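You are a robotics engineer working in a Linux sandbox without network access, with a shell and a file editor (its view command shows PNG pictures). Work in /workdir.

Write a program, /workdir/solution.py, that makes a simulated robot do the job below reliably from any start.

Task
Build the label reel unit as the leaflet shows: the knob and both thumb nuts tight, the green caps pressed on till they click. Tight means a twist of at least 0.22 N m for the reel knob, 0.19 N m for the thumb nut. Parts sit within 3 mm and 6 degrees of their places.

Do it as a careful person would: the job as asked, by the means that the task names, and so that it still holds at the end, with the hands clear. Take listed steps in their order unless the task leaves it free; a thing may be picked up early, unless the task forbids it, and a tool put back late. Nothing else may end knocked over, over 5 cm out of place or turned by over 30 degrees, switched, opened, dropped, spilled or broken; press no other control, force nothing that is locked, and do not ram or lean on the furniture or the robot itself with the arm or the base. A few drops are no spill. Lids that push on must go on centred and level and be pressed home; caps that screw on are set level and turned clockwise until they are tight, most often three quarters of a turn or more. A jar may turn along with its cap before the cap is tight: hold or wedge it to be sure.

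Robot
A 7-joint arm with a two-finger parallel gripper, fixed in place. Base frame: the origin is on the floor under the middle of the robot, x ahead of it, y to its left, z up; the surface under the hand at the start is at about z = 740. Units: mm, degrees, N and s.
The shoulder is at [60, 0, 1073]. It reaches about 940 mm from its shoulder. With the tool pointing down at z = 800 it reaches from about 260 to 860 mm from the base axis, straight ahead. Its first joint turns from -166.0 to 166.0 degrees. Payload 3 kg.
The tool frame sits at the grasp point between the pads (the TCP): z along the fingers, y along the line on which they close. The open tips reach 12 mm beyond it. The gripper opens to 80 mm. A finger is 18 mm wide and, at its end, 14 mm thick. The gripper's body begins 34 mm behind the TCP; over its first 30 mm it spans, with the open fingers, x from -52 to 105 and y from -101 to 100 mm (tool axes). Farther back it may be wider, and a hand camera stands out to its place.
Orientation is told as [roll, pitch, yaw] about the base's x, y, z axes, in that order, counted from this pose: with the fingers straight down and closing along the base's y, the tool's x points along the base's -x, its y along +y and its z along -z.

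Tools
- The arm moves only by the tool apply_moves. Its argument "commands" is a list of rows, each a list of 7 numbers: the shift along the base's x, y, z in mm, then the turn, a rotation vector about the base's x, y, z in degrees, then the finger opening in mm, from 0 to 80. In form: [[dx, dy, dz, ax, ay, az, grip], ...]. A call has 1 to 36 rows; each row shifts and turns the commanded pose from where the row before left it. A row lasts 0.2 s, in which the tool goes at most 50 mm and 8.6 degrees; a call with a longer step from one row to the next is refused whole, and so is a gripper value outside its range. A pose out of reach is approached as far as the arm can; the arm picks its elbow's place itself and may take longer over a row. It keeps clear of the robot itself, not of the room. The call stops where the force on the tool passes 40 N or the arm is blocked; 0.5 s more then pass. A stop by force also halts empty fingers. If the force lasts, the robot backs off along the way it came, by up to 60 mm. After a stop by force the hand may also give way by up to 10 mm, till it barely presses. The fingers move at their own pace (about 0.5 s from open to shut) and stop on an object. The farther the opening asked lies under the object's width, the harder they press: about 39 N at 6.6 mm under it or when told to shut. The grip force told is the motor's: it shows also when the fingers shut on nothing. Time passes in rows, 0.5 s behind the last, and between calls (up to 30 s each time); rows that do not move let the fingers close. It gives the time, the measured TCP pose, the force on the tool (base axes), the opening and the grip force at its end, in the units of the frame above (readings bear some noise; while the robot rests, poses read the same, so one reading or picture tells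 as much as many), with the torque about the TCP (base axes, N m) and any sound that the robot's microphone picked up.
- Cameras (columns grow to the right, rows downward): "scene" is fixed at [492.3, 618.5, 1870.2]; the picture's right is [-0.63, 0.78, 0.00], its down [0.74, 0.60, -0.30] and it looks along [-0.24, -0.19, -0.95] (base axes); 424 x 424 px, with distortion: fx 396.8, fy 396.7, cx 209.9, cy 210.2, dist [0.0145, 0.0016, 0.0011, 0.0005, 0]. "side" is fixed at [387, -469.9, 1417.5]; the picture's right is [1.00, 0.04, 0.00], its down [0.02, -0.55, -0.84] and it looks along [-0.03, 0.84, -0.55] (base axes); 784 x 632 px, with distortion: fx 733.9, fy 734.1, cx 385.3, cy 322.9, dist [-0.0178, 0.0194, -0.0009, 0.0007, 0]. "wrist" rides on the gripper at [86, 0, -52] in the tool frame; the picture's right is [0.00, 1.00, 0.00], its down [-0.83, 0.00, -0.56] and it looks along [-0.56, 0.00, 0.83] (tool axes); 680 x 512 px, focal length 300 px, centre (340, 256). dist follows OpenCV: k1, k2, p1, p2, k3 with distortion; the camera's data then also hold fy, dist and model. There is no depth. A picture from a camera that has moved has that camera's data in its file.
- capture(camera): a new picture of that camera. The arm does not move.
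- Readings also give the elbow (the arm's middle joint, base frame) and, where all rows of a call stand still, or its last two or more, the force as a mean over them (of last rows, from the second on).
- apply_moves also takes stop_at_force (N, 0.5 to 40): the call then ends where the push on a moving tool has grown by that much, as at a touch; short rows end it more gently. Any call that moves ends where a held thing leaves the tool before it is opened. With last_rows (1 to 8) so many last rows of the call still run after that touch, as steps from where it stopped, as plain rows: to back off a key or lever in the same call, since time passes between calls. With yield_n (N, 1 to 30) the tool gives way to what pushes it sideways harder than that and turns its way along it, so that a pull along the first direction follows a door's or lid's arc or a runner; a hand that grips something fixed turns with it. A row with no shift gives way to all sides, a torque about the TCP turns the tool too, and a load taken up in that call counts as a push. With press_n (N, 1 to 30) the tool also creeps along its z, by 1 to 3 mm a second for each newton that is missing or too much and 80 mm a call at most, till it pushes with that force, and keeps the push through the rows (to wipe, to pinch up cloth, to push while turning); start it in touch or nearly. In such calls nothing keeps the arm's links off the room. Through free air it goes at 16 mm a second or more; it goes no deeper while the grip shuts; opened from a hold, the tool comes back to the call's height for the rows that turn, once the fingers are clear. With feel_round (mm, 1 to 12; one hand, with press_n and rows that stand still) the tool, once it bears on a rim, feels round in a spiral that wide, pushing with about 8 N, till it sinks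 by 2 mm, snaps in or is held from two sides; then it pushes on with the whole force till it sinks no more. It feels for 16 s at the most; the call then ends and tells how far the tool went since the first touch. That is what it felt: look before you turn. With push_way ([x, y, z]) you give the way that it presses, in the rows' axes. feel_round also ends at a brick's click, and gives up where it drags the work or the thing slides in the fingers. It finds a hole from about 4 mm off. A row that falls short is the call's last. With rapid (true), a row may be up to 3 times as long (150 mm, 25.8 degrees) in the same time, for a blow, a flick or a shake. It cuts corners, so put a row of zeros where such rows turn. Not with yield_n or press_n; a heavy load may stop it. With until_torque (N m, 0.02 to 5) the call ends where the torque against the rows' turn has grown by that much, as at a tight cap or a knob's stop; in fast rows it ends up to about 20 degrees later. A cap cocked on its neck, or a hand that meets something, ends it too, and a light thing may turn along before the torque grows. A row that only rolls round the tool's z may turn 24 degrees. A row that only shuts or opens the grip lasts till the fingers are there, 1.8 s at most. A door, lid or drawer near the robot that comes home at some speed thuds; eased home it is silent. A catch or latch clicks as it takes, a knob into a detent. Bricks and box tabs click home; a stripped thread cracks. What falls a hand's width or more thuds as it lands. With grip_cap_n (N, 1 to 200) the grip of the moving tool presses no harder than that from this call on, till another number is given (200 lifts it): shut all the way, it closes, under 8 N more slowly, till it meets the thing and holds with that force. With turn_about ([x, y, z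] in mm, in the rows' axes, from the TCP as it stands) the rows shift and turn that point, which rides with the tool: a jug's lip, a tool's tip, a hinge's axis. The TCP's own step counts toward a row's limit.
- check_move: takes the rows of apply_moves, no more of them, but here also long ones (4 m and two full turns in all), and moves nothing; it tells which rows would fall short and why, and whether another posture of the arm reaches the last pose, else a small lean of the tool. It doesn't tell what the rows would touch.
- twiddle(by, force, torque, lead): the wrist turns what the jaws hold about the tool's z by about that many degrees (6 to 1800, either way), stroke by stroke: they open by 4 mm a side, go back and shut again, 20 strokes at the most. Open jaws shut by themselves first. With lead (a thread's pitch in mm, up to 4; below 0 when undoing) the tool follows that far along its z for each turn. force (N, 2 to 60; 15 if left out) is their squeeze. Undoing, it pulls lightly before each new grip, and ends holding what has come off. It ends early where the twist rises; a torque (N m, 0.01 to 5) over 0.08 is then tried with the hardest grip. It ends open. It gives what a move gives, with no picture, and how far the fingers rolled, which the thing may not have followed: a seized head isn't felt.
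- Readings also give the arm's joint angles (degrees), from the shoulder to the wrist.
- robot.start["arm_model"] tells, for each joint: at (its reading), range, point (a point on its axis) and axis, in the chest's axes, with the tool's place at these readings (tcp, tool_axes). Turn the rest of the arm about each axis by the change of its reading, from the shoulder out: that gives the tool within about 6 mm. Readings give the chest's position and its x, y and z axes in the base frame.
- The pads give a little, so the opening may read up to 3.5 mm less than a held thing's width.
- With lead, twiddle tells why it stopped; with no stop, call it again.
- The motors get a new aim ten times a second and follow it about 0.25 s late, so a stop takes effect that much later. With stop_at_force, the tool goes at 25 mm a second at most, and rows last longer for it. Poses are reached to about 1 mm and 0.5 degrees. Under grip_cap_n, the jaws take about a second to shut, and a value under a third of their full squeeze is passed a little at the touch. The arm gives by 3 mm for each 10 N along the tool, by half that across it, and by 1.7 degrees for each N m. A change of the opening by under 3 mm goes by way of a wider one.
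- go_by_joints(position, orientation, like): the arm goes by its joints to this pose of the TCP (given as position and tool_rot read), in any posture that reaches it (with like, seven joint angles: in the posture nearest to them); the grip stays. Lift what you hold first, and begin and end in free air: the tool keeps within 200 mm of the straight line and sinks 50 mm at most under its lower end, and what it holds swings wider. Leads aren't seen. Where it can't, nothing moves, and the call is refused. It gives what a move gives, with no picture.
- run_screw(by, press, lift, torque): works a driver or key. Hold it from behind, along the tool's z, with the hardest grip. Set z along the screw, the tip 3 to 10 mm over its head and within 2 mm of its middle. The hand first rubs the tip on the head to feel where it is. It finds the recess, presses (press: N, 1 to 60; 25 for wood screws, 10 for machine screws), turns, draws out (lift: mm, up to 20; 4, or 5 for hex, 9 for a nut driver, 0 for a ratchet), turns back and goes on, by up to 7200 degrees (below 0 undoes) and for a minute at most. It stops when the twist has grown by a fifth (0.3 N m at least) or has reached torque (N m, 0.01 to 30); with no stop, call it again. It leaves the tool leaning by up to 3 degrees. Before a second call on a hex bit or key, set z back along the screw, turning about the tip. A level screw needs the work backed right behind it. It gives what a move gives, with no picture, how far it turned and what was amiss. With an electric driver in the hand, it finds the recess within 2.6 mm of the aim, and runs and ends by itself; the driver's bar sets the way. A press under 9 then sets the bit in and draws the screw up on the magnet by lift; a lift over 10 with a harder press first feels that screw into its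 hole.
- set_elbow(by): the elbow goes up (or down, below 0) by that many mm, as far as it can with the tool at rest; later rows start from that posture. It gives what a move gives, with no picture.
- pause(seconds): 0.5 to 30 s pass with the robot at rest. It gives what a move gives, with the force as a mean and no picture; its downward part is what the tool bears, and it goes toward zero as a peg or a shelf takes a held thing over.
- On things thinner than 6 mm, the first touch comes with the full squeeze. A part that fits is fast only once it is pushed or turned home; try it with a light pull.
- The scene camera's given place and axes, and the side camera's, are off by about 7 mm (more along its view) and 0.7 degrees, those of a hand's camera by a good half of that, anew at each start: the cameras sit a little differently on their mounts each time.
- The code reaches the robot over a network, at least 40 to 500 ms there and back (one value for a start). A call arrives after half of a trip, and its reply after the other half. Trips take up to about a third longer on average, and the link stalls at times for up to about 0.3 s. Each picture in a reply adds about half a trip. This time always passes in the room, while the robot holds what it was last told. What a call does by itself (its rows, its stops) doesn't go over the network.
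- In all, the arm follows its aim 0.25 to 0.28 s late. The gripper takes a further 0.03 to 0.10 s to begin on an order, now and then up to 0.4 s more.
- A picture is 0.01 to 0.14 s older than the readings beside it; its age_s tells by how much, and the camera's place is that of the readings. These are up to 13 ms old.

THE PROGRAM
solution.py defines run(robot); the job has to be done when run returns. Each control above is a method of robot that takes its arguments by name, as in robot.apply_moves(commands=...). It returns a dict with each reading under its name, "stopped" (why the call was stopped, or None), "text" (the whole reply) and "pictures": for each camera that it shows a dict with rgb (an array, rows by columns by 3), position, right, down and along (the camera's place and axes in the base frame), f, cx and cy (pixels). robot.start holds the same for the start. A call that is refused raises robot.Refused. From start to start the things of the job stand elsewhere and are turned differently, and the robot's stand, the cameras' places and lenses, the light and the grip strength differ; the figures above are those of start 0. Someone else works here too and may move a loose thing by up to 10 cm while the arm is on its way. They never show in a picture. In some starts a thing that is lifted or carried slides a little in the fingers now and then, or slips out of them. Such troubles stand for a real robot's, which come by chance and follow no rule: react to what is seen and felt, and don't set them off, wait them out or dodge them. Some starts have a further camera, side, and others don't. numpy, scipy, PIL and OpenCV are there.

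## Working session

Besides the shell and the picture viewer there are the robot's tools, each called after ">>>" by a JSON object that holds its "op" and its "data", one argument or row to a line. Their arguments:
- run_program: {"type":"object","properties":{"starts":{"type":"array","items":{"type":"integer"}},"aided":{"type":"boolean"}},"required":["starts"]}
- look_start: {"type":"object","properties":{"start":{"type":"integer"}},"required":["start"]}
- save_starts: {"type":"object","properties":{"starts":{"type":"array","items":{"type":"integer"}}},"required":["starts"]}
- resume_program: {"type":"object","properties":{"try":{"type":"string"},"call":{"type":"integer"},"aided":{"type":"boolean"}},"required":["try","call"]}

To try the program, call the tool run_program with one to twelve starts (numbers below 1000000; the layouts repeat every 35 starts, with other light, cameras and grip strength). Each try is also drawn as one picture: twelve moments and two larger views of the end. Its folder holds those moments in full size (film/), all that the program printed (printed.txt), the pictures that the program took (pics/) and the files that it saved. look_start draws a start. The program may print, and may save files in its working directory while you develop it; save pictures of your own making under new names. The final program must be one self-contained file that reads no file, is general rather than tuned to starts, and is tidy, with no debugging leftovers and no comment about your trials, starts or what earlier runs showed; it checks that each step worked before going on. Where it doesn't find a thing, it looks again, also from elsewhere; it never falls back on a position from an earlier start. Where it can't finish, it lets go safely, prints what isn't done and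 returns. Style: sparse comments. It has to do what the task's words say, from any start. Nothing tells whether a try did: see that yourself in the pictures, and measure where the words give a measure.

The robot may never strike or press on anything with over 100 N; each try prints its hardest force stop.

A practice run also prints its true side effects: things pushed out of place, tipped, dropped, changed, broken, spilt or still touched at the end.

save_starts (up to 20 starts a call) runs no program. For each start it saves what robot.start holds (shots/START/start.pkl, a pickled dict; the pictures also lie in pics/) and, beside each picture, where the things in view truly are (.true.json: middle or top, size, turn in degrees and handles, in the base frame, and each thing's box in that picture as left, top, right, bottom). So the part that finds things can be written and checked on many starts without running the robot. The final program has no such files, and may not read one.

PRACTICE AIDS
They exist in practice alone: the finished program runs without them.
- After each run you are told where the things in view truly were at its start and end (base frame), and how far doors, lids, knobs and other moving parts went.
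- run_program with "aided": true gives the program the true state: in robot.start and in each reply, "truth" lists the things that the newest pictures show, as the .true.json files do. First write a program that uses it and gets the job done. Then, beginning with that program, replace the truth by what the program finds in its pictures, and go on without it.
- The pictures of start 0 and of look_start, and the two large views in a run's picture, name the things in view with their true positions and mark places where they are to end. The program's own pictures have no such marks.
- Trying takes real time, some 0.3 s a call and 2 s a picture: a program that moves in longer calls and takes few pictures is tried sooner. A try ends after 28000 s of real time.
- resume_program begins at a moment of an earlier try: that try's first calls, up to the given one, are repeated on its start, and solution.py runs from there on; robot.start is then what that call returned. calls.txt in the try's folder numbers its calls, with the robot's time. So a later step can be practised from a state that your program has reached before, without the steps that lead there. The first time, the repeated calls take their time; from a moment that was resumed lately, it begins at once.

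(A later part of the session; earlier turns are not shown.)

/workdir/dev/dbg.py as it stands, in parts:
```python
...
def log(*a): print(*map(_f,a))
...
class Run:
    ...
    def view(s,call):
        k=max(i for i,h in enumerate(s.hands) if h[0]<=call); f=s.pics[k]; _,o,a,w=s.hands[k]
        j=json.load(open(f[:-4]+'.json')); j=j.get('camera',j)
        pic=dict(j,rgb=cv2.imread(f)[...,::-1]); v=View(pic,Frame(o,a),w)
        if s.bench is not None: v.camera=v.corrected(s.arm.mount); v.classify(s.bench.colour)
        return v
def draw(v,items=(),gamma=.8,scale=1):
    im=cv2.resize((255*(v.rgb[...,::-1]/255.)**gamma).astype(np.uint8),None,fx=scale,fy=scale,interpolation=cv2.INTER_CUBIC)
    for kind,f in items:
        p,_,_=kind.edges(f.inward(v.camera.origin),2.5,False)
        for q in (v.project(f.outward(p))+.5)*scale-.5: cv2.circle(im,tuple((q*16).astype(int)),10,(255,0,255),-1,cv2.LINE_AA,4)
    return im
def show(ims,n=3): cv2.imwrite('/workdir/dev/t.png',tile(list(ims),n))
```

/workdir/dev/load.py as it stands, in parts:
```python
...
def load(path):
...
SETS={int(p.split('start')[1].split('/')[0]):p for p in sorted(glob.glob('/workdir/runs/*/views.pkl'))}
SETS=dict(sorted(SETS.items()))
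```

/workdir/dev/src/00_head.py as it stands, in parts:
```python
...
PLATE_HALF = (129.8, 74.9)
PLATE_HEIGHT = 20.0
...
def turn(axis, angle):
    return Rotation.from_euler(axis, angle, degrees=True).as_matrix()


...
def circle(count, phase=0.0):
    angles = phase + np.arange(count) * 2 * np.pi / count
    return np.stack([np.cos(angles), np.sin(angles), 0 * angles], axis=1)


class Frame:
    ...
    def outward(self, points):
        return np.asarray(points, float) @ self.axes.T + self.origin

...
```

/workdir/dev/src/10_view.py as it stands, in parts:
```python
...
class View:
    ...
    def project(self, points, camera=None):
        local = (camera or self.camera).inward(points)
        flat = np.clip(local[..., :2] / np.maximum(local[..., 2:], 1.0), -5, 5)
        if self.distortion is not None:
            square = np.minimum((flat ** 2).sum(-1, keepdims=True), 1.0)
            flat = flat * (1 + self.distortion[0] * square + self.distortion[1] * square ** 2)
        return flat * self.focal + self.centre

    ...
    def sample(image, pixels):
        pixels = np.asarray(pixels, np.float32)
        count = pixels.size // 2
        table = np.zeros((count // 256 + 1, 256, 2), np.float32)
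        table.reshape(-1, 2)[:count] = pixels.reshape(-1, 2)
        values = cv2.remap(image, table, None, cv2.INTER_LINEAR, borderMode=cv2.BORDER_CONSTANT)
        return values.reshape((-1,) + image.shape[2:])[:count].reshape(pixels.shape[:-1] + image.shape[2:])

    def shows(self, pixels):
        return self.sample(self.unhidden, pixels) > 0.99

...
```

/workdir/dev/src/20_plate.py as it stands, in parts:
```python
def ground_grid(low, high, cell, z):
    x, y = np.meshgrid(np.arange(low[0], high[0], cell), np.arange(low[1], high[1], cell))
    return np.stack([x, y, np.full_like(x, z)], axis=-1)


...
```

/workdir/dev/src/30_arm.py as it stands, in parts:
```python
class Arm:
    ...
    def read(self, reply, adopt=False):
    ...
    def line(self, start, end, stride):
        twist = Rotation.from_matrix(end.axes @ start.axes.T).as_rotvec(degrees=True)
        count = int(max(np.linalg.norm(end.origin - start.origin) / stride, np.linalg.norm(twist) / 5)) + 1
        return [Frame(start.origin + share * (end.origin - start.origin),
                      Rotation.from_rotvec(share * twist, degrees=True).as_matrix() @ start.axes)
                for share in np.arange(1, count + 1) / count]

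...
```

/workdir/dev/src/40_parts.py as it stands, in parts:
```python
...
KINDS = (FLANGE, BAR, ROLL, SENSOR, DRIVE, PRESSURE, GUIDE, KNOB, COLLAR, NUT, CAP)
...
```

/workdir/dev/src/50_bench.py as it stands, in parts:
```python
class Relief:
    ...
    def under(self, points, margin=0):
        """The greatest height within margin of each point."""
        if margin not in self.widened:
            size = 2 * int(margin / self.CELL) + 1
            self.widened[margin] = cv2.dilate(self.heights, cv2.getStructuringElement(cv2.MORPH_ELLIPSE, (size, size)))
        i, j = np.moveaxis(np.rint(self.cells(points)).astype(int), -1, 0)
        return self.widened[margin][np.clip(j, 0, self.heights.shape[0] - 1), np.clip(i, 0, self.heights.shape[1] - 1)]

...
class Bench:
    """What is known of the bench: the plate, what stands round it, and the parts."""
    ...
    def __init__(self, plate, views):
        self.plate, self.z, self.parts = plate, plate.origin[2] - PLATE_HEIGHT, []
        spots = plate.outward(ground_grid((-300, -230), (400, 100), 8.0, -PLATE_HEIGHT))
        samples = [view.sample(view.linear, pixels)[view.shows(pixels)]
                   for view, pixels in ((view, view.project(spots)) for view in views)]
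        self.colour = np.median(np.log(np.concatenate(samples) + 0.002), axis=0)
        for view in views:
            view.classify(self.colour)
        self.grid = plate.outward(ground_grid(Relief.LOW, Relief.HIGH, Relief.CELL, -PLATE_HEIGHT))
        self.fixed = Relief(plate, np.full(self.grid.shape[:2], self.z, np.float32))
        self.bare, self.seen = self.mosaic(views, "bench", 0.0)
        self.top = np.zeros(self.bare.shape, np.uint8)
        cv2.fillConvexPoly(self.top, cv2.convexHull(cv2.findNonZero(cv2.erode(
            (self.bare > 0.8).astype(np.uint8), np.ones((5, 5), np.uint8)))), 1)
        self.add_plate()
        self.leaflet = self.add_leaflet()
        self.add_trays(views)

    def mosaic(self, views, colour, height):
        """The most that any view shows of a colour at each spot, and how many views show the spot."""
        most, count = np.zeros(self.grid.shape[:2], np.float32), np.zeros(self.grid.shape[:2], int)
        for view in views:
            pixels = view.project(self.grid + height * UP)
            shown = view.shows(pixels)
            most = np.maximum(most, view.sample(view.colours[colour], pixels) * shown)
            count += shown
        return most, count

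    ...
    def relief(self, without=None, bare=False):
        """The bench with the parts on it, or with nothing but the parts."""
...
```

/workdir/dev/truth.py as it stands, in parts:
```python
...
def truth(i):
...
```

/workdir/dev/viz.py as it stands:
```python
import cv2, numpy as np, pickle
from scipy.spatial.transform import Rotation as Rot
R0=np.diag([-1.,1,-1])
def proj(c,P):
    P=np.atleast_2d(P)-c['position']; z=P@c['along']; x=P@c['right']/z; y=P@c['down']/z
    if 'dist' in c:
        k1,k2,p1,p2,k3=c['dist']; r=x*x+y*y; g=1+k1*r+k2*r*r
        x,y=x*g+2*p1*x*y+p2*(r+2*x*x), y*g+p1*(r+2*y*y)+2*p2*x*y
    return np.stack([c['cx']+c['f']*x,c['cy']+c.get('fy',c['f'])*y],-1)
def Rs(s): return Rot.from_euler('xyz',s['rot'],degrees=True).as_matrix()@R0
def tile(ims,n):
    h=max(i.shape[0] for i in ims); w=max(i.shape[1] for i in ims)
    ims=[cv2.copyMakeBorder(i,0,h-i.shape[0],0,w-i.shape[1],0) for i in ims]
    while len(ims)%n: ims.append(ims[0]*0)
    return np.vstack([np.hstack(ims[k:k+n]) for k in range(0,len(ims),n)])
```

```bash
cd /workdir; for s in 0 3 4 5; do echo "## $s"; grep -E "twiddle|proof|gripped|==|cap |seat|SLIP|NOT THERE|gone|BLOCK|set down|STOP" runs/015_start$s/log.txt | grep -vE "^.{0,12} *\[" | cut -c1-190 | grep -E "twiddle|proof|cap True|cap False|SLIP|NOT THERE|gone|BLOCK|set down|STOP|seat (107|88|67)"; done; sed -n 1,60p runs/015_start6/log.txt | cut -c1-150
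```

```text
## 0
144|425   twiddle tcp [-74.2 15.3 120.2] F [0.0 -0.2 0.1] Mz -0.02 w 54.60 0.00  fingers rolled:980.0 strokes:6
145|491   twiddle tcp [-75.0 15.4 117.5] F [-0.1 0.1 0.1] Mz 0.01 w 54.60 0.10  fingers rolled:930.0 strokes:6
146|537   twiddle tcp [-74.9 15.6 116.5] F [-0.1 -0.2 -0.0] Mz -0.01 w 54.20 0.10 the twist at the wrist rose to the torque asked for fingers rolled:265.0 strokes:5
148|540   proof tcp [-74.9 15.6 116.4] F [-2.0 1.0 0.0] Mz -0.10 w 34.30 39.00 stopped in row 3: the torque grew by the amount asked; the commanded p
152|545   seat 107.50 best 99.50 1.00 [0.4 -0.1 -8.2] 0.71 nominal 0.42 0.79 0.21
189|637   SLIPPED stopped in row 15: the held thing left the tool; the commanded pose is now the measured one [138.4 58.8 184.8] 
## 3
43|114   gone? spacer collar [361.4 605.2 747.2] 0.00 1.00
153|413   twiddle tcp [-75.1 15.2 122.3] F [-0.1 -0.2 -0.4] Mz -0.02 w 53.60 0.10  fingers rolled:1030.0 strokes:7
154|481   twiddle tcp [-74.8 15.1 119.3] F [0.1 0.2 0.0] Mz 0.03 w 53.70 0.20  fingers rolled:900.0 strokes:6
155|528   twiddle tcp [-74.6 15.3 119.2] F [0.1 0.0 0.2] Mz 0.01 w 53.20 0.10 the twist at the wrist rose to the torque asked for fingers rolled:250.0 strokes:5
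157|531   proof tcp [-74.6 15.3 119.3] F [1.3 -0.1 0.3] Mz -0.08 w 34.40 40.00 stopped in row 3: the torque grew by the amount asked; the commanded p
161|536   seat 107.50 best 98.50 0.99 [-0.1 -0.4 -8.4] 0.76 nominal 0.43 0.60 0.26
281|809   set down [120.0 -125.0 -20.0] [521.8 239.7 755.2 28.7 -9.7]
306|861   cap True 66.30
310|866   seat 67.50 best 65.50 1.00 [-1.7 -1.6 0.2] 0.52 nominal 0.93 -1.37 0.77
328|903   cap True 66.50
332|908   seat 67.50 best 64.50 1.00 [-2.0 -2.2 0.5] 0.80 nominal 0.87 -1.09 0.66
370|1051   twiddle tcp [15.2 -34.8 102.2] F [-0.0 -0.1 0.1] Mz -0.03 w 40.50 0.10  fingers rolled:1040.0 strokes:7
371|1114   twiddle tcp [14.6 -34.4 100.9] F [-0.0 -0.0 0.2] Mz 0.02 w 40.50 0.20  fingers rolled:900.0 strokes:6
372|1150   twiddle tcp [15.7 -34.6 100.5] F [-0.1 -0.1 0.0] Mz -0.02 w 40.00 0.00 the twist at the wrist rose to the torque asked for fingers rolled:262.0 strokes:4
374|1153   proof tcp [15.8 -34.6 100.5] F [1.1 0.3 -0.7] Mz 0.00 w 24.70 39.70 stopped in row 3: the torque grew by the amount asked; the commanded p
378|1158   seat 88.00 best 82.00 1.00 [0.0 0.0 -5.8] 0.91 nominal 0.54 0.88 0.24
389|1181   set down [45.0 -125.0 -20.0] [468.9 292.9 755.2 38.0 -14.9]
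413|1291   twiddle tcp [112.3 -34.7 101.7] F [0.1 -0.2 0.1] Mz -0.01 w 39.60 0.10  fingers rolled:1050.0 strokes:7
414|1354   twiddle tcp [112.6 -34.9 99.8] F [0.0 -0.1 0.1] Mz 0.04 w 40.70 0.00  fingers rolled:900.0 strokes:6
415|1400   twiddle tcp [112.3 -34.7 98.8] F [0.0 0.2 -0.0] Mz 0.01 w 40.00 0.00 the twist at the wrist rose to the torque asked for fingers rolled:374.0 strokes:5
417|1403   proof tcp [112.3 -34.7 98.8] F [1.0 -0.2 0.5] Mz -0.04 w 24.80 39.70 stopped in row 3: the torque grew by the amount asked; the commanded p
421|1408   seat 88.00 best 83.00 0.97 [-0.1 0.1 -5.8] 1.00 nominal 0.55 0.59 0.29
## 4
43|107   gone? spacer collar [756.0 293.0 746.6] 0.00 1.00
126|267   SLIPPED stopped in row 1: the held thing left the tool; the commanded pose is now the measured one [-192.9 73.1 23.3] 
172|415   twiddle tcp [-75.1 15.4 121.9] F [-0.1 -0.1 0.0] Mz -0.02 w 54.50 0.00  fingers rolled:1020.0 strokes:7
173|478   twiddle tcp [-75.4 15.2 119.4] F [-0.0 0.3 0.0] Mz 0.03 w 54.20 0.10  fingers rolled:900.0 strokes:6
174|540   twiddle tcp [-74.0 14.3 120.1] F [-0.2 -0.1 0.1] Mz -0.01 w 54.30 0.10 the twist at the wrist rose to the torque asked for fingers rolled:544.0 strokes:6
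176|542   proof tcp [-74.2 14.3 120.1] F [-1.2 0.1 1.8] Mz -0.18 w 34.30 28.30 stopped in row 4: the torque grew by the amount asked; the commanded p
180|547   seat 107.50 best 98.50 1.00 [0.3 0.1 -8.4] 0.74 nominal 0.43 0.31 0.17
301|800   set down [220.0 -50.0 -20.0] [664.0 -249.6 754.5 18.0 -4.8]
326|847   cap True 67.90
330|852   seat 67.50 best 64.50 1.00 [-0.1 -0.2 -2.3] 0.50 nominal 0.87 -2.97 0.52
348|883   cap True 66.20
352|888   seat 67.50 best 65.50 1.00 [-0.1 0.0 -2.1] 0.66 nominal 0.95 -2.04 0.70
## 5
71|163   SLIPPED stopped in row 9: the held thing left the tool; the commanded pose is now the measured one [-301.4 -127.6 158.3] 
161|405   twiddle tcp [-74.9 14.9 123.7] F [0.1 -0.0 -0.1] Mz -0.01 w 53.50 0.00  fingers rolled:1040.0 strokes:7
162|470   twiddle tcp [-75.1 14.9 120.5] F [0.1 -0.1 0.1] Mz 0.01 w 53.50 0.10  fingers rolled:900.0 strokes:6
163|506   twiddle tcp [-74.9 15.0 119.7] F [-0.1 -0.2 -0.1] Mz 0.00 w 52.50 0.00 the twist at the wrist rose to the torque asked for fingers rolled:223.0 strokes:4
165|508   proof tcp [-74.9 15.0 119.7] F [-0.1 1.7 0.1] Mz -0.04 w 33.80 38.50 stopped in row 3: the torque grew by the amount asked; the commanded p
169|513   seat 107.50 best 98.50 1.00 [0.2 -0.5 -8.0] 0.67 nominal 0.41 0.94 0.21
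223|621   set down [-180.0 75.0 -20.0] [452.4 523.5 781.5 70.8 20.0]
314|816   cap True 67.90
318|820   seat 67.50 best 64.50 1.00 [-0.9 -0.9 -1.1] 0.75 nominal 0.95 -1.17 0.73
336|858   cap True 66.30
340|863   seat 67.50 best 64.50 1.00 [3.7 0.5 1.0] 0.82 nominal 0.91 -1.57 0.57
382|1007   twiddle tcp [15.4 -35.0 100.6] F [-0.2 0.1 -0.2] Mz -0.01 w 39.80 0.00  fingers rolled:1010.0 strokes:7
383|1068   twiddle tcp [15.0 -34.8 98.1] F [0.2 0.1 0.1] Mz 0.00 w 38.80 0.10  fingers rolled:900.0 strokes:6
384|1106   twiddle tcp [15.7 -34.8 97.0] F [-0.0 0.0 0.1] Mz 0.00 w 38.80 0.00 the twist at the wrist rose to the torque asked for fingers rolled:314.0 strokes:4
386|1109   proof tcp [15.4 -35.0 97.0] F [-1.2 -1.5 0.8] Mz -0.14 w 24.80 39.20 stopped in row 3: the torque grew by the amount asked; the commanded p
390|1113   seat 88.00 best 82.00 1.00 [-0.0 -0.1 -5.8] 0.97 nominal 0.53 0.66 0.31
401|1134   set down [20.0 -125.0 -20.0] [451.4 240.0 757.0 43.3 -19.9]
425|1240   twiddle tcp [112.0 -34.4 101.5] F [-0.1 -0.2 0.2] Mz 0.00 w 39.90 0.20  fingers rolled:1060.0 strokes:7
426|1302   twiddle tcp [112.3 -34.3 100.8] F [-0.1 0.1 -0.2] Mz 0.03 w 38.80 0.00  fingers rolled:890.0 strokes:6
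427|1340   twiddle tcp [112.6 -34.4 100.7] F [-0.1 -0.0 -0.1] Mz -0.01 w 38.50 0.10 the twist at the wrist rose to the torque asked for fingers rolled:274.0 strokes:4
429|1343   proof tcp [112.7 -34.4 100.6] F [-1.6 -1.7 1.6] Mz -0.06 w 24.80 38.70 stopped in row 3: the torque grew by the amount asked; the commanded p
433|1347   seat 88.00 best 83.00 0.96 [0.0 0.5 -5.7] 0.93 nominal 0.57 1.16 0.24
6|13 plate 0.68 0.71
19|43 plate [525.9 271.4 760.2] -45.02 mount [3.3 -2.8 1.4 0.4 -0.1 -0.3] 0.78
37|73   find reel flange 0.86 0.86 [274.8 235.2 751.2] 
37|73   find reel flange 0.85 0.85 [221.9 380.4 751.2] 
37|73   find bearing bar 0.73 0.73 [426.8 78.5 747.2] 
37|73   find label roll 0.91 0.91 [406.7 419.0 770.2] 
37|73   find label sensor 0.26 0.26 [401.0 212.0 763.2] 
37|73   find drive roller 0.73 0.73 [511.5 92.7 772.2] 
37|73   find pressure roller 0.91 0.91 [592.4 -88.4 772.2] 
37|73   find guide roller 0.89 0.89 [752.0 188.3 772.2] 
37|73   find guide roller 0.80 0.80 [425.4 150.9 772.2] 
37|73   find reel knob 0.96 0.96 [165.0 465.0 750.7] 
37|73   find spacer collar 0.00 0.00
37|73   find thumb nut 0.89 0.89 [409.3 219.7 748.7] 
37|73   find thumb nut 0.00 0.00
37|73   find shaft cap 0.96 0.96 [902.6 23.6 748.4] 
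37|73   find shaft cap 0.95 0.95 [847.7 -8.3 748.4] 
55|135   find label sensor 0.00 0.00 [574.3 362.1 763.2] 
55|135   find spacer collar 0.00 0.00
55|135   find thumb nut 0.00 0.00
73|171   find label sensor 0.00 0.00
73|171   find spacer collar 0.00 0.00
73|171   find thumb nut 0.00 0.00
73|171 == spacer collar
73|171 Traceback (most recent call last):
  File "solution.py", line 1437, in run
    builder.fit(seat)
    ~~~~~~~~~~~^^^^^^
  File "solution.py", line 1408, in fit
    raise Trouble(f"no {kind.name} was found")
<run_path>.Trouble: no spacer collar was found
```

```bash
cd /workdir; ls runs/015_start1 | head -30; cat runs/015_start1/printed.txt | head; grep -n "twiddle" runs/015_start1/calls.txt | head -20; tail -5 runs/015_start1/calls.txt; cat dev/x3.py | head -30; cat dev/load.py dev/truth.py
```

```text
calls.txt
film
film.png
hands.pkl
holds.pkl
log.txt
pics
printed.txt
solution.py
state104.pkl
state125.pkl
state151.pkl
state175.pkl
state196.pkl
state216.pkl
state239.pkl
state262.pkl
state286.pkl
state310.pkl
state331.pkl
state357.pkl
state37.pkl
state387.pkl
state59.pkl
state82.pkl
143:143 357.7 s twiddle
144:144 421.8 s twiddle
145:145 469.4 s twiddle
349:349 926.0 s twiddle
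350:350 986.4 s twiddle
351:351 1035.2 s twiddle
376:376 1139.5 s twiddle
377:377 1199.8 s twiddle
378:378 1260.8 s twiddle
379:379 1320.5 s twiddle
380:380 1379.9 s twiddle
381:381 1443.2 s twiddle
384 1447.5 s apply_moves
385 1449.0 s apply_moves
386 1450.0 s pause
387 1450.1 s capture
388 1451.9 s apply_moves
def restore(w,path):
    d=pickle.load(open(path,'rb')); b=w.bench=Bench.__new__(Bench)
    b.plate=Frame(*d['plate']); b.z=b.plate.origin[2]-20; b.colour=d['colour']; b.top=d['top']; b.bare=d['bare']; w.arm.mount=d['mount']
    b.fixed=Relief(b.plate,d['heights'].astype(np.float32)); KN={k.name:k for k in KINDS}; b.parts=[]
    for n,o,a,f in d['parts']:
        p=Part(KN[n],Frame(o,a)); p.fitted=f; b.parts.append(p)
def put(w,n,off=(0,0),let=True):
    seat=STEPS[n]; kind=seat.kind; b=w.bench; arm=w.arm; log('==',kind.name)
    part=next(p for p in b.parts if p.kind is kind and not p.fitted)
    for k in range(4):
        try:
            w.fetch(part,w.suits(seat)); P=w.point(seat,seat.entry+8)+[*off,0]
            yaw,low=w.approach(seat,w.held,b.relief(part)); log('  approach',yaw-b.plate.yaw,low)
            w.travel(pose_for(w.held,P,yaw)); w.check_hold(); w.centre(P); break
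        except Slipped: state(w,'  slip'); w.lose(part)
    w.lower(b.plate.origin[2]+low-(2 if low==seat.height else 0)); state(w,'  down'); log('  bottom',b.plate.inward(w.bottom()))
    if let: done(w,part,seat)
    return part
def done(w,part,seat):
    if w.part: w.let_go(4)
    part.frame=w.bench.plate.carry(level_frame(*seat.place,seat.height,seat.yaw)); part.fitted=True; w.arm.look(); snapshot(w)
def run(robot):
    w=Builder(Counted(robot))
    try:
        w.survey(); snapshot(w)
        for n in range(4): put(w,n)
        p=put(w,4,let=False); snapshot(w)
        for k in range(3):
            w.arm.read(w.robot.twiddle(by=720,force=15,torque=0.3,lead=1.25),adopt=True); state(w,'  twiddle')
        w.part=None; w.arm.grip=60; w.arm.shift(30*UP,10); done(w,p,STEPS[4])
import sys,pickle,time,glob,os
sys.path.insert(0,'/workdir/dev')
exec(''.join(open(f).read() for f in sorted(glob.glob('/workdir/dev/src/*.py'))))
from truth import truth
from viz import tile
def load(path):
    d=pickle.load(open(path,'rb')); vs=[]
    for pic,o,a,w,*rest in d['raw']:
        v=View(pic,Frame(o,a),w); v.camera=v.corrected(d['mount']); v.rest=rest; vs.append(v)
    plate,m=Frame(*d['plate']),d['mount']
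    if '/006_' in path:
        plate,m,_=fit_plate(vs[:5],plate,m,(3,2,1.5))
        for v in vs: v.camera=v.corrected(m)
    return vs,plate,m
SETS={int(p.split('start')[1].split('/')[0]):p for p in sorted(glob.glob('/workdir/runs/*/views.pkl'))}
SETS=dict(sorted(SETS.items()))
import json, numpy as np
def truth(i):
    out=[]
    for c in ['scene','wrist','side']:
        try: t=json.load(open(f'/workdir/shots/{i}/pics/000_{c}.true.json'))['things']
        except FileNotFoundError: continue
        for x in t:
            if not any(o['name']==x['name'] and o.get('centre')==x.get('centre') for o in out): out.append(x)
    return out
```

```bash
cd /workdir; cat > dev/t6.py <<'E'
exec(open('/workdir/dev/dbg.py').read())
r=Run('015_start6')
for t in truth(6): print(t['name'],t.get('centre'),t.get('size'),t.get('turn'))
ims=[draw(r.view(c)) for c in (22,25,28,31,34,37)]
show(ims,3)
E
python3 dev/t6.py
```

```text
spacer collar [457.0, 477.0, 747.0] [26.0, 26.0, 14.0] None
reel flange [275.0, 235.0, 751.0] [96.0, 96.0, 22.0] None
reel flange [222.0, 381.0, 751.0] [96.0, 96.0, 22.0] None
small label roll [407.0, 419.0, 770.0] [59.0, 59.0, 60.0] None
label sensor [583.0, 384.0, 763.0] [40.0, 18.0, 46.0] None
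drive roller [512.0, 93.0, 772.0] [26.0, 26.0, 64.0] None
pressure roller [592.0, -88.0, 772.0] [22.0, 22.0, 64.0] None
guide roller [426.0, 151.0, 772.0] [18.0, 18.0, 64.0] None
guide roller [752.0, 189.0, 772.0] [18.0, 18.0, 64.0] None
bearing bar [427.0, 79.0, 747.0] [124.0, 22.0, 14.0] None
reel knob [165.0, 466.0, 750.0] [36.0, 36.0, 21.0] None
thumb nut [410.0, 220.0, 748.0] [26.0, 26.0, 17.0] None
thumb nut [666.0, 323.0, 748.0] [26.0, 26.0, 17.0] None
shaft cap [904.0, 24.0, 748.0] [16.0, 16.0, 16.0] None
shaft cap [849.0, -9.0, 748.0] [16.0, 16.0, 16.0] None
```

View /workdir/dev/t.png

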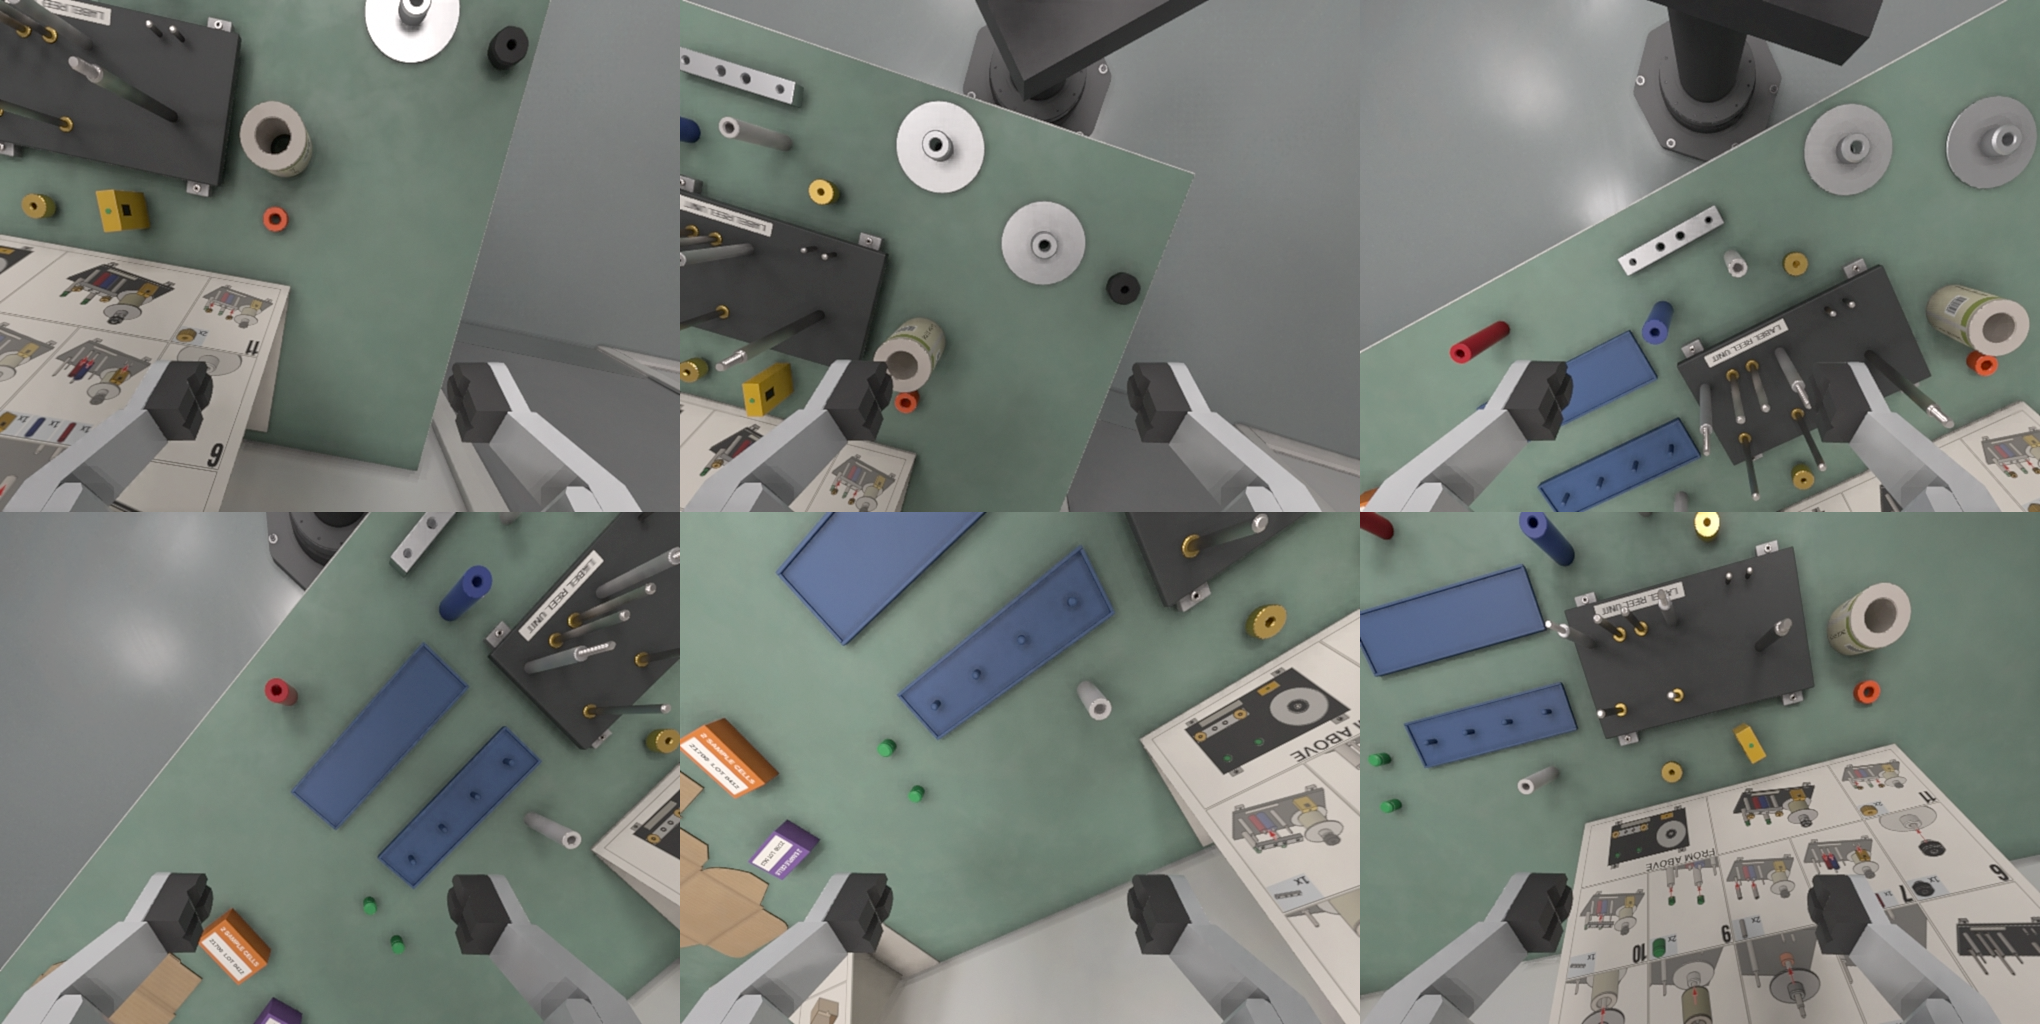

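```bash
cd /workdir; cat > dev/t6.py <<'E'
exec(open('/workdir/dev/dbg.py').read())
ims=[]
for n in ('015_start6','015_start4'):
    r=Run(n); b=r.bench
    h=np.clip((b.relief().heights-b.z)*3,0,255).astype(np.uint8)
    im=np.dstack([h,(np.clip(b.bare.astype(np.float32),0,1)*160).astype(np.uint8),h])[::-1]
    ims.append(cv2.resize(im,None,fx=1.3,fy=1.3))
show(ims,2)
E
python3 dev/t6.py
```

```text
(no output)
```

View /workdir/dev/t.png

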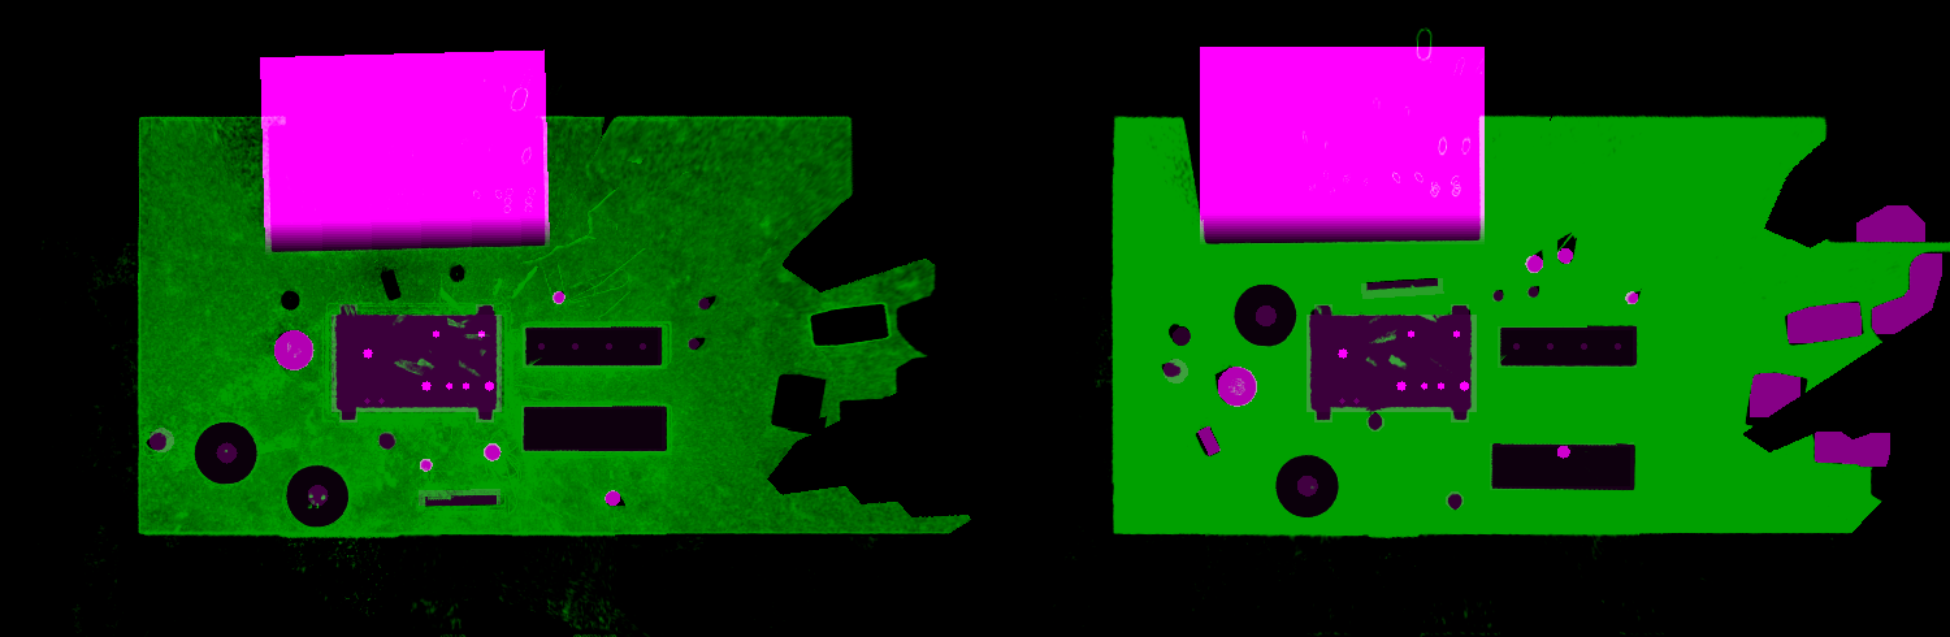

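```bash
cd /workdir; cat > dev/t6.py <<'E'
exec(open('/workdir/dev/dbg.py').read())
for n in (0,1,3,4,5,6):
    r=Run(f'015_start{n}'); b=r.bench
    vs=[r.view(h[0]) for h in r.hands if h[0]<=37][1:]
    g=ground_grid((-380,-230),(400,100),8.0,-20).reshape(-1,3)
    g2=g[(np.abs(g[:,:2])>[150,95]).any(1)]
    out=[]
    for gg in (g,g2):
        S=np.log(np.concatenate([v.sample(v.linear,v.project(b.plate.outward(gg)))[v.shows(v.project(b.plate.outward(gg)))] for v in vs])+.002)
        ch=S[:,[0,2]]-S[:,[1]]
        m=np.median(ch,0); m0=m.copy()
        for k in range(8): sel=np.abs(ch-m).max(1)<.15; m=np.median(ch[sel],0)
        out+=[m0,m,round(sel.mean(),2)]
    print(n,b.colour[[0,2]]-b.colour[1],*out, b.top.mean())
E
python3 dev/t6.py
```

```text
0 [-0.43 -0.18] [-0.44 -0.31] [-0.45 -0.33] 0.56 [-0.46 -0.32] [-0.46 -0.33] 0.71 0.5024054421768708
1 [-0.44 -0.05] [-0.44 -0.19] [-0.46 -0.22] 0.54 [-0.46 -0.21] [-0.46 -0.22] 0.69 0.5232081632653062
3 [-0.37 -0.2 ] [-0.37 -0.32] [-0.39 -0.34] 0.57 [-0.39 -0.33] [-0.39 -0.34] 0.71 0.525156462585034
4 [-0.35 -0.15] [-0.36 -0.26] [-0.37 -0.29] 0.56 [-0.37 -0.28] [-0.38 -0.29] 0.7 0.5221360544217687
5 [-0.36 -0.13] [-0.38 -0.28] [-0.4  -0.31] 0.54 [-0.4 -0.3] [-0.4  -0.31] 0.68 0.533621768707483
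6 [-0.32 -0.05] [-0.33 -0.24] [-0.35 -0.26] 0.54 [-0.35 -0.25] [-0.35 -0.26] 0.68 0.20914285714285713
```

```bash
cd /workdir
python3 -c "
import json
d=json.load(open('shots/2/pics/000_scene.true.json')); print(d.keys())
for t in d['things']:
    if 'cap' in t['name'] or 'bar' in t['name'] or 'sensor' in t['name']: print(t)
print([t['name'] for t in d['things']])
d=json.load(open('shots/26/pics/000_scene.true.json'))
for t in d['things']:
    if 'nut' in t['name']: print(t)
"; cat dev/t_det.py; cat dev/t_col.py | head -40
```

```text
dict_keys(['time_s', 'things'])
{'name': 'label sensor', 'centre': [211.0, 511.0, 763.0], 'size': [40.0, 18.0, 46.0], 'yaw': 81.0, 'tilt': 0, 'foot_top_z': [740.0, 786.0], 'box': [142, 210, 156, 229]}
{'name': 'bearing bar', 'centre': [284.0, 303.0, 747.0], 'size': [124.0, 22.0, 14.0], 'yaw': 103.0, 'tilt': 0, 'foot_top_z': [740.0, 754.0], 'box': [212, 258, 239, 285]}
{'name': 'shaft cap', 'centre': [315.0, 426.0, 748.0], 'size': [16.0, 16.0, 16.0], 'yaw': -82.0, 'tilt': 0, 'foot_top_z': [740.0, 756.0]}
{'name': 'shaft cap', 'centre': [315.0, 262.0, 748.0], 'size': [16.0, 16.0, 16.0], 'yaw': -170.0, 'tilt': 90, 'foot_top_z': [737.0, 759.0], 'box': [233, 268, 241, 276]}
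['spacer collar', 'reel flange', 'reel flange', 'small label roll', 'label sensor', 'drive roller', 'pressure roller', 'guide roller', 'guide roller', 'bearing bar', 'reel knob', 'thumb nut', 'thumb nut', 'shaft cap', 'shaft cap', 'small parts tray']
{'name': 'thumb nut', 'centre': [437.0, 327.0, 748.0], 'size': [26.0, 26.0, 17.0], 'yaw': 96.0, 'tilt': 0, 'foot_top_z': [740.0, 757.0], 'box': [164, 218, 175, 230]}
{'name': 'thumb nut', 'centre': [633.0, 229.0, 750.0], 'size': [26.0, 26.0, 17.0], 'yaw': 46.0, 'tilt': 11, 'foot_top_z': [739.0, 760.0], 'box': [259, 212, 271, 225]}
exec(open('/workdir/dev/load.py').read())
np.set_printoptions(suppress=True,linewidth=200,precision=1)
last=[]
def log(*a): last[:]=a
def tr(i,kind): return [t for t in truth(i) if t['name'].endswith(kind.name)]
for i,p in SETS.items():
    if len(sys.argv)>1 and str(i) not in sys.argv[1:]: continue
    vs,plate,m=load(p); t0=time.time()
    b=Bench(plate,vs); out=[]; t1=time.time()
    for kind in KINDS:
        for n in range(kind.count):
            f=b.find(kind,vs); s=last[3]
            if f is None: out.append(kind.name[-4:]+f' NONE{s:.2f}'); continue
            part=Part(kind,f); b.parts.append(part)
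            e=min((part.middle-t['centre']-[0,0,b.z-740] for t in tr(i,kind)),key=np.linalg.norm)
            out.append(f"{kind.name.split()[-1][:3]} {s:.2f}"+last[-1]+(f" ERR{e}" if np.linalg.norm(e)>2.5 else ''))
    t2=time.time()
    nxt=[round(float(b.search(k,vs,False,None,None)[0]),2) for k in KINDS]
    print(i,f'{t2-t1:.0f}s',' '.join(out),'| next',[n for n in nxt if n>.4])
exec(open('/workdir/dev/load.py').read())
import collections
np.set_printoptions(suppress=True,linewidth=200,precision=2)
D=collections.defaultdict(list); rng=np.random.default_rng(0)
for i,p in SETS.items():
    vs,plate,m=load(p)
    g=plate.outward(ground_grid((-300,-230),(400,100),8,-20).reshape(-1,3)); L=[]
    for v in vs:
        u=v.project(g); L.append(np.log(v.sample(v.linear,u)[v.shows(u)]+.002))
    ref=np.median(np.concatenate(L),0)
    print(i,plate.origin[2].round(2),ref,np.array([np.median(l[:,1]) for l in L])-ref[1])
    def add(n,P):
        for v in vs:
            u=v.project(P); D[n].append(np.log(v.sample(v.linear,u)[v.shows(u)]+.002)-ref)
    add('table',g[::20]); add('plate',plate.outward(rng.uniform([-60,-30,0],[0,60,0],(20,3))))
    for t in truth(i):
        P=rng.uniform(-1,1,(40,3))*np.array(t['size'])*[.3,.3,.4]
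        if 'flange' in t['name']: P[:,2]=-9
        add(t['name'].split()[-2 if 'roller' in t['name'] else -1],P@turn('z',t['yaw']).T+t['centre'])
im=np.full((900,1500,3),255,np.uint8)
for n,l in D.items():
    l=np.concatenate(l); f=np.c_[l[:,0]-l[:,1],l[:,2]-l[:,1],l.mean(1)]
    print(n,len(l),*np.percentile(f,[12,50,88],axis=0).T)
    for a,q in list(zip(l,f))[::max(1,len(l)//700)]:
        c=tuple(int(x) for x in np.clip(np.exp((a+[-2.4,-1.8,-2.2])/2.2)*255,0,230)[::-1])
        cv2.circle(im,(int(300+q[0]*110),int(400-q[1]*130)),2,c,-1); cv2.circle(im,(int(1100+q[0]*110),int(400-q[2]*110)),2,c,-1)
cv2.imwrite('/workdir/dev/t.png',im)
```

```bash
cd /workdir; python3 - <<'E'
import re
p='dev/src/50_bench.py'; s=open(p).read()
old=s[s.index("        spots = plate.outward(ground_grid((-300, -230), (400, 100), 8.0"):s.index("        for view in views:\n            view.classify")]
new='''        self.colour = self.own_colour(views)
'''
s=s.replace(old,new)
s=s.replace('''    def mosaic(self''','''    def own_colour(self, views):
        """The commonest colour round the plate, as logarithms of red, green and blue."""
        spots = ground_grid((-380, -230), (400, 100), 8.0, -PLATE_HEIGHT).reshape(-1, 3)
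        spots = self.plate.outward(spots[(np.abs(spots[:, :2]) > np.add(PLATE_HALF, 20)).any(1)])
        logs = np.log(np.concatenate([view.sample(view.linear, view.project(spots))[view.shows(view.project(spots))]
                                      for view in views]) + 0.002)
        hues, alike = logs - logs[:, 1:2], np.ones(len(logs), bool)
        for _ in range(4):
            alike = np.abs(hues - np.median(hues[alike], axis=0)).max(1) < 0.15
        return np.median(hues[alike], axis=0) + np.median(logs[alike, 1])

    def mosaic(self''',1)
open(p,'w').write(s)
E
cat > dev/sets.py <<'E'
exec(open('/workdir/dev/dbg.py').read())
def survey_sets():
    """yield (start, views, plate) for all survey data"""
    for i,p in SETS.items():
        vs,plate,m=load(p); yield i,vs,plate
    for d in sorted(glob.glob('/workdir/runs/015_start*')):
        r=Run(os.path.basename(d)); vs=[r.view(h[0]) for h in r.hands if h[0]<=37][1:]
        yield int(d.split('start')[1]),vs,r.bench.plate
E
cat > dev/t_col.py <<'E'
exec(open('/workdir/dev/sets.py').read())
import collections
D=collections.defaultdict(list); rng=np.random.default_rng(0); KN={k.name:k for k in KINDS}
for i,vs,plate in survey_sets():
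    b=Bench(plate,vs)
    def add(n,P):
        for v in vs:
            u=v.project(P); l=np.log(v.sample(cv2.GaussianBlur(v.linear,(0,0),.7),u)[v.shows(u)]+.002)-b.colour
            D[n].append(np.c_[l[:,0]-l[:,1],l[:,2]-l[:,1],v.sample(v.light,u)[v.shows(u)]])
    g=plate.outward(ground_grid((-380,-230),(400,100),40,-20).reshape(-1,3)); add('table',g[b.fixed.under(g,30)<b.z+1])
    add('plate',plate.outward(rng.uniform([-60,-30,0],[0,60,0],(20,3))))
    for t in b.trays: add('tray',t.outward(rng.uniform([-90,-20,5],[90,20,5],(20,3))))
    for t in truth(i):
        if not any(t['name'].endswith(k) for k in KN): continue
        P=rng.uniform(-1,1,(40,3))*np.array(t['size'])*[.3,.3,.4]
        if 'flange' in t['name']: P[:,2]=-9
        add(t['name'].split()[-2 if 'roller' in t['name'] else -1],P@turn('z',t['yaw']).T+t['centre'])
im=np.full((900,1900,3),255,np.uint8)
for n,l in D.items():
    f=np.concatenate(l)
    print(f'{n:9}',*np.percentile(f,[10,25,50,75,90],axis=0).T)
    for q in f[::max(1,len(f)//900)]:
        a=np.array([q[0],0,q[1]]); a=a-a.mean()+q[2]
        c=tuple(int(x) for x in np.clip(np.exp((a+[-2.1,-1.7,-2.0])/2.2)*255,0,230)[::-1])
        cv2.circle(im,(int(350+q[0]*150),int(400-q[1]*150)),2,c,-1); cv2.circle(im,(int(1350+q[0]*150),int(400-q[2]*130)),2,c,-1)
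for k in np.arange(-2,3.1,.5):
    for x0,sy in((350,150),(1350,130)):
        cv2.line(im,(int(x0+k*150),0),(int(x0+k*150),900),(220,220,220) if k else (0,0,0),1); cv2.line(im,(x0-350,int(400-k*sy)),(x0+550,int(400-k*sy)),(220,220,220) if k else (0,0,0),1)
cv2.imwrite('/workdir/dev/t.png',im)
E
python3 dev/t_col.py
```

```text
table     [-0.03 -0.01  0.01  0.04  0.4 ] [-0.02 -0.01  0.    0.02  0.24] [-0.37 -0.11  0.07  0.26  0.5 ]
plate     [0.33 0.34 0.36 0.38 0.39] [0.2  0.22 0.23 0.25 0.26] [-1.79 -1.68 -1.54 -1.36 -1.09]
tray      [-0.23 -0.19 -0.13 -0.07 -0.01] [0.94 1.   1.05 1.09 1.12] [-0.94 -0.71 -0.46 -0.23 -0.08]
collar    [1.87 2.33 2.51 2.68 3.06] [-1.04 -0.92 -0.72 -0.44 -0.1 ] [-2.64 -2.16 -1.12 -0.46 -0.26]
flange    [0.37 0.39 0.4  0.41 0.42] [0.24 0.25 0.26 0.27 0.29] [-0.46  0.1   0.59  1.15  1.61]
roll      [0.33 0.44 0.52 0.54 0.59] [-0.31 -0.1   0.06  0.13  0.15] [-1.53 -0.74  0.18  0.89  1.06]
sensor    [0.78 0.87 0.92 0.95 0.96] [-3.   -2.73 -2.36 -1.77 -1.43] [-1.52 -1.15 -0.52  0.02  0.37]
drive     [-0.21 -0.18 -0.14 -0.01  0.1 ] [1.25 1.44 1.61 1.71 1.78] [-2.3  -2.08 -1.78 -1.33 -0.64]
pressure  [2.31 2.77 3.14 3.41 3.61] [0.23 0.35 0.47 0.59 0.69] [-2.69 -2.54 -2.27 -1.8  -1.04]
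guide     [0.33 0.36 0.39 0.43 0.46] [0.13 0.17 0.2  0.23 0.26] [-0.65 -0.36 -0.06  0.34  0.73]
bar       [0.34 0.39 0.4  0.42 0.43] [0.22 0.25 0.27 0.29 0.31] [-0.64  0.58  1.1   1.62  1.84]
knob      [0.32 0.37 0.4  0.42 0.44] [0.17 0.2  0.23 0.25 0.27] [-3.64 -2.9  -2.46 -2.2  -1.87]
nut       [0.45 0.66 0.82 0.86 0.9 ] [-1.54 -1.36 -1.26 -1.06 -0.58] [-1.72 -0.77 -0.02  0.63  1.19]
cap       [-1.64 -1.54 -1.39 -1.19 -0.93] [-1.04 -1.   -0.93 -0.82 -0.68] [-2.11 -1.4  -0.69 -0.38 -0.07]
```

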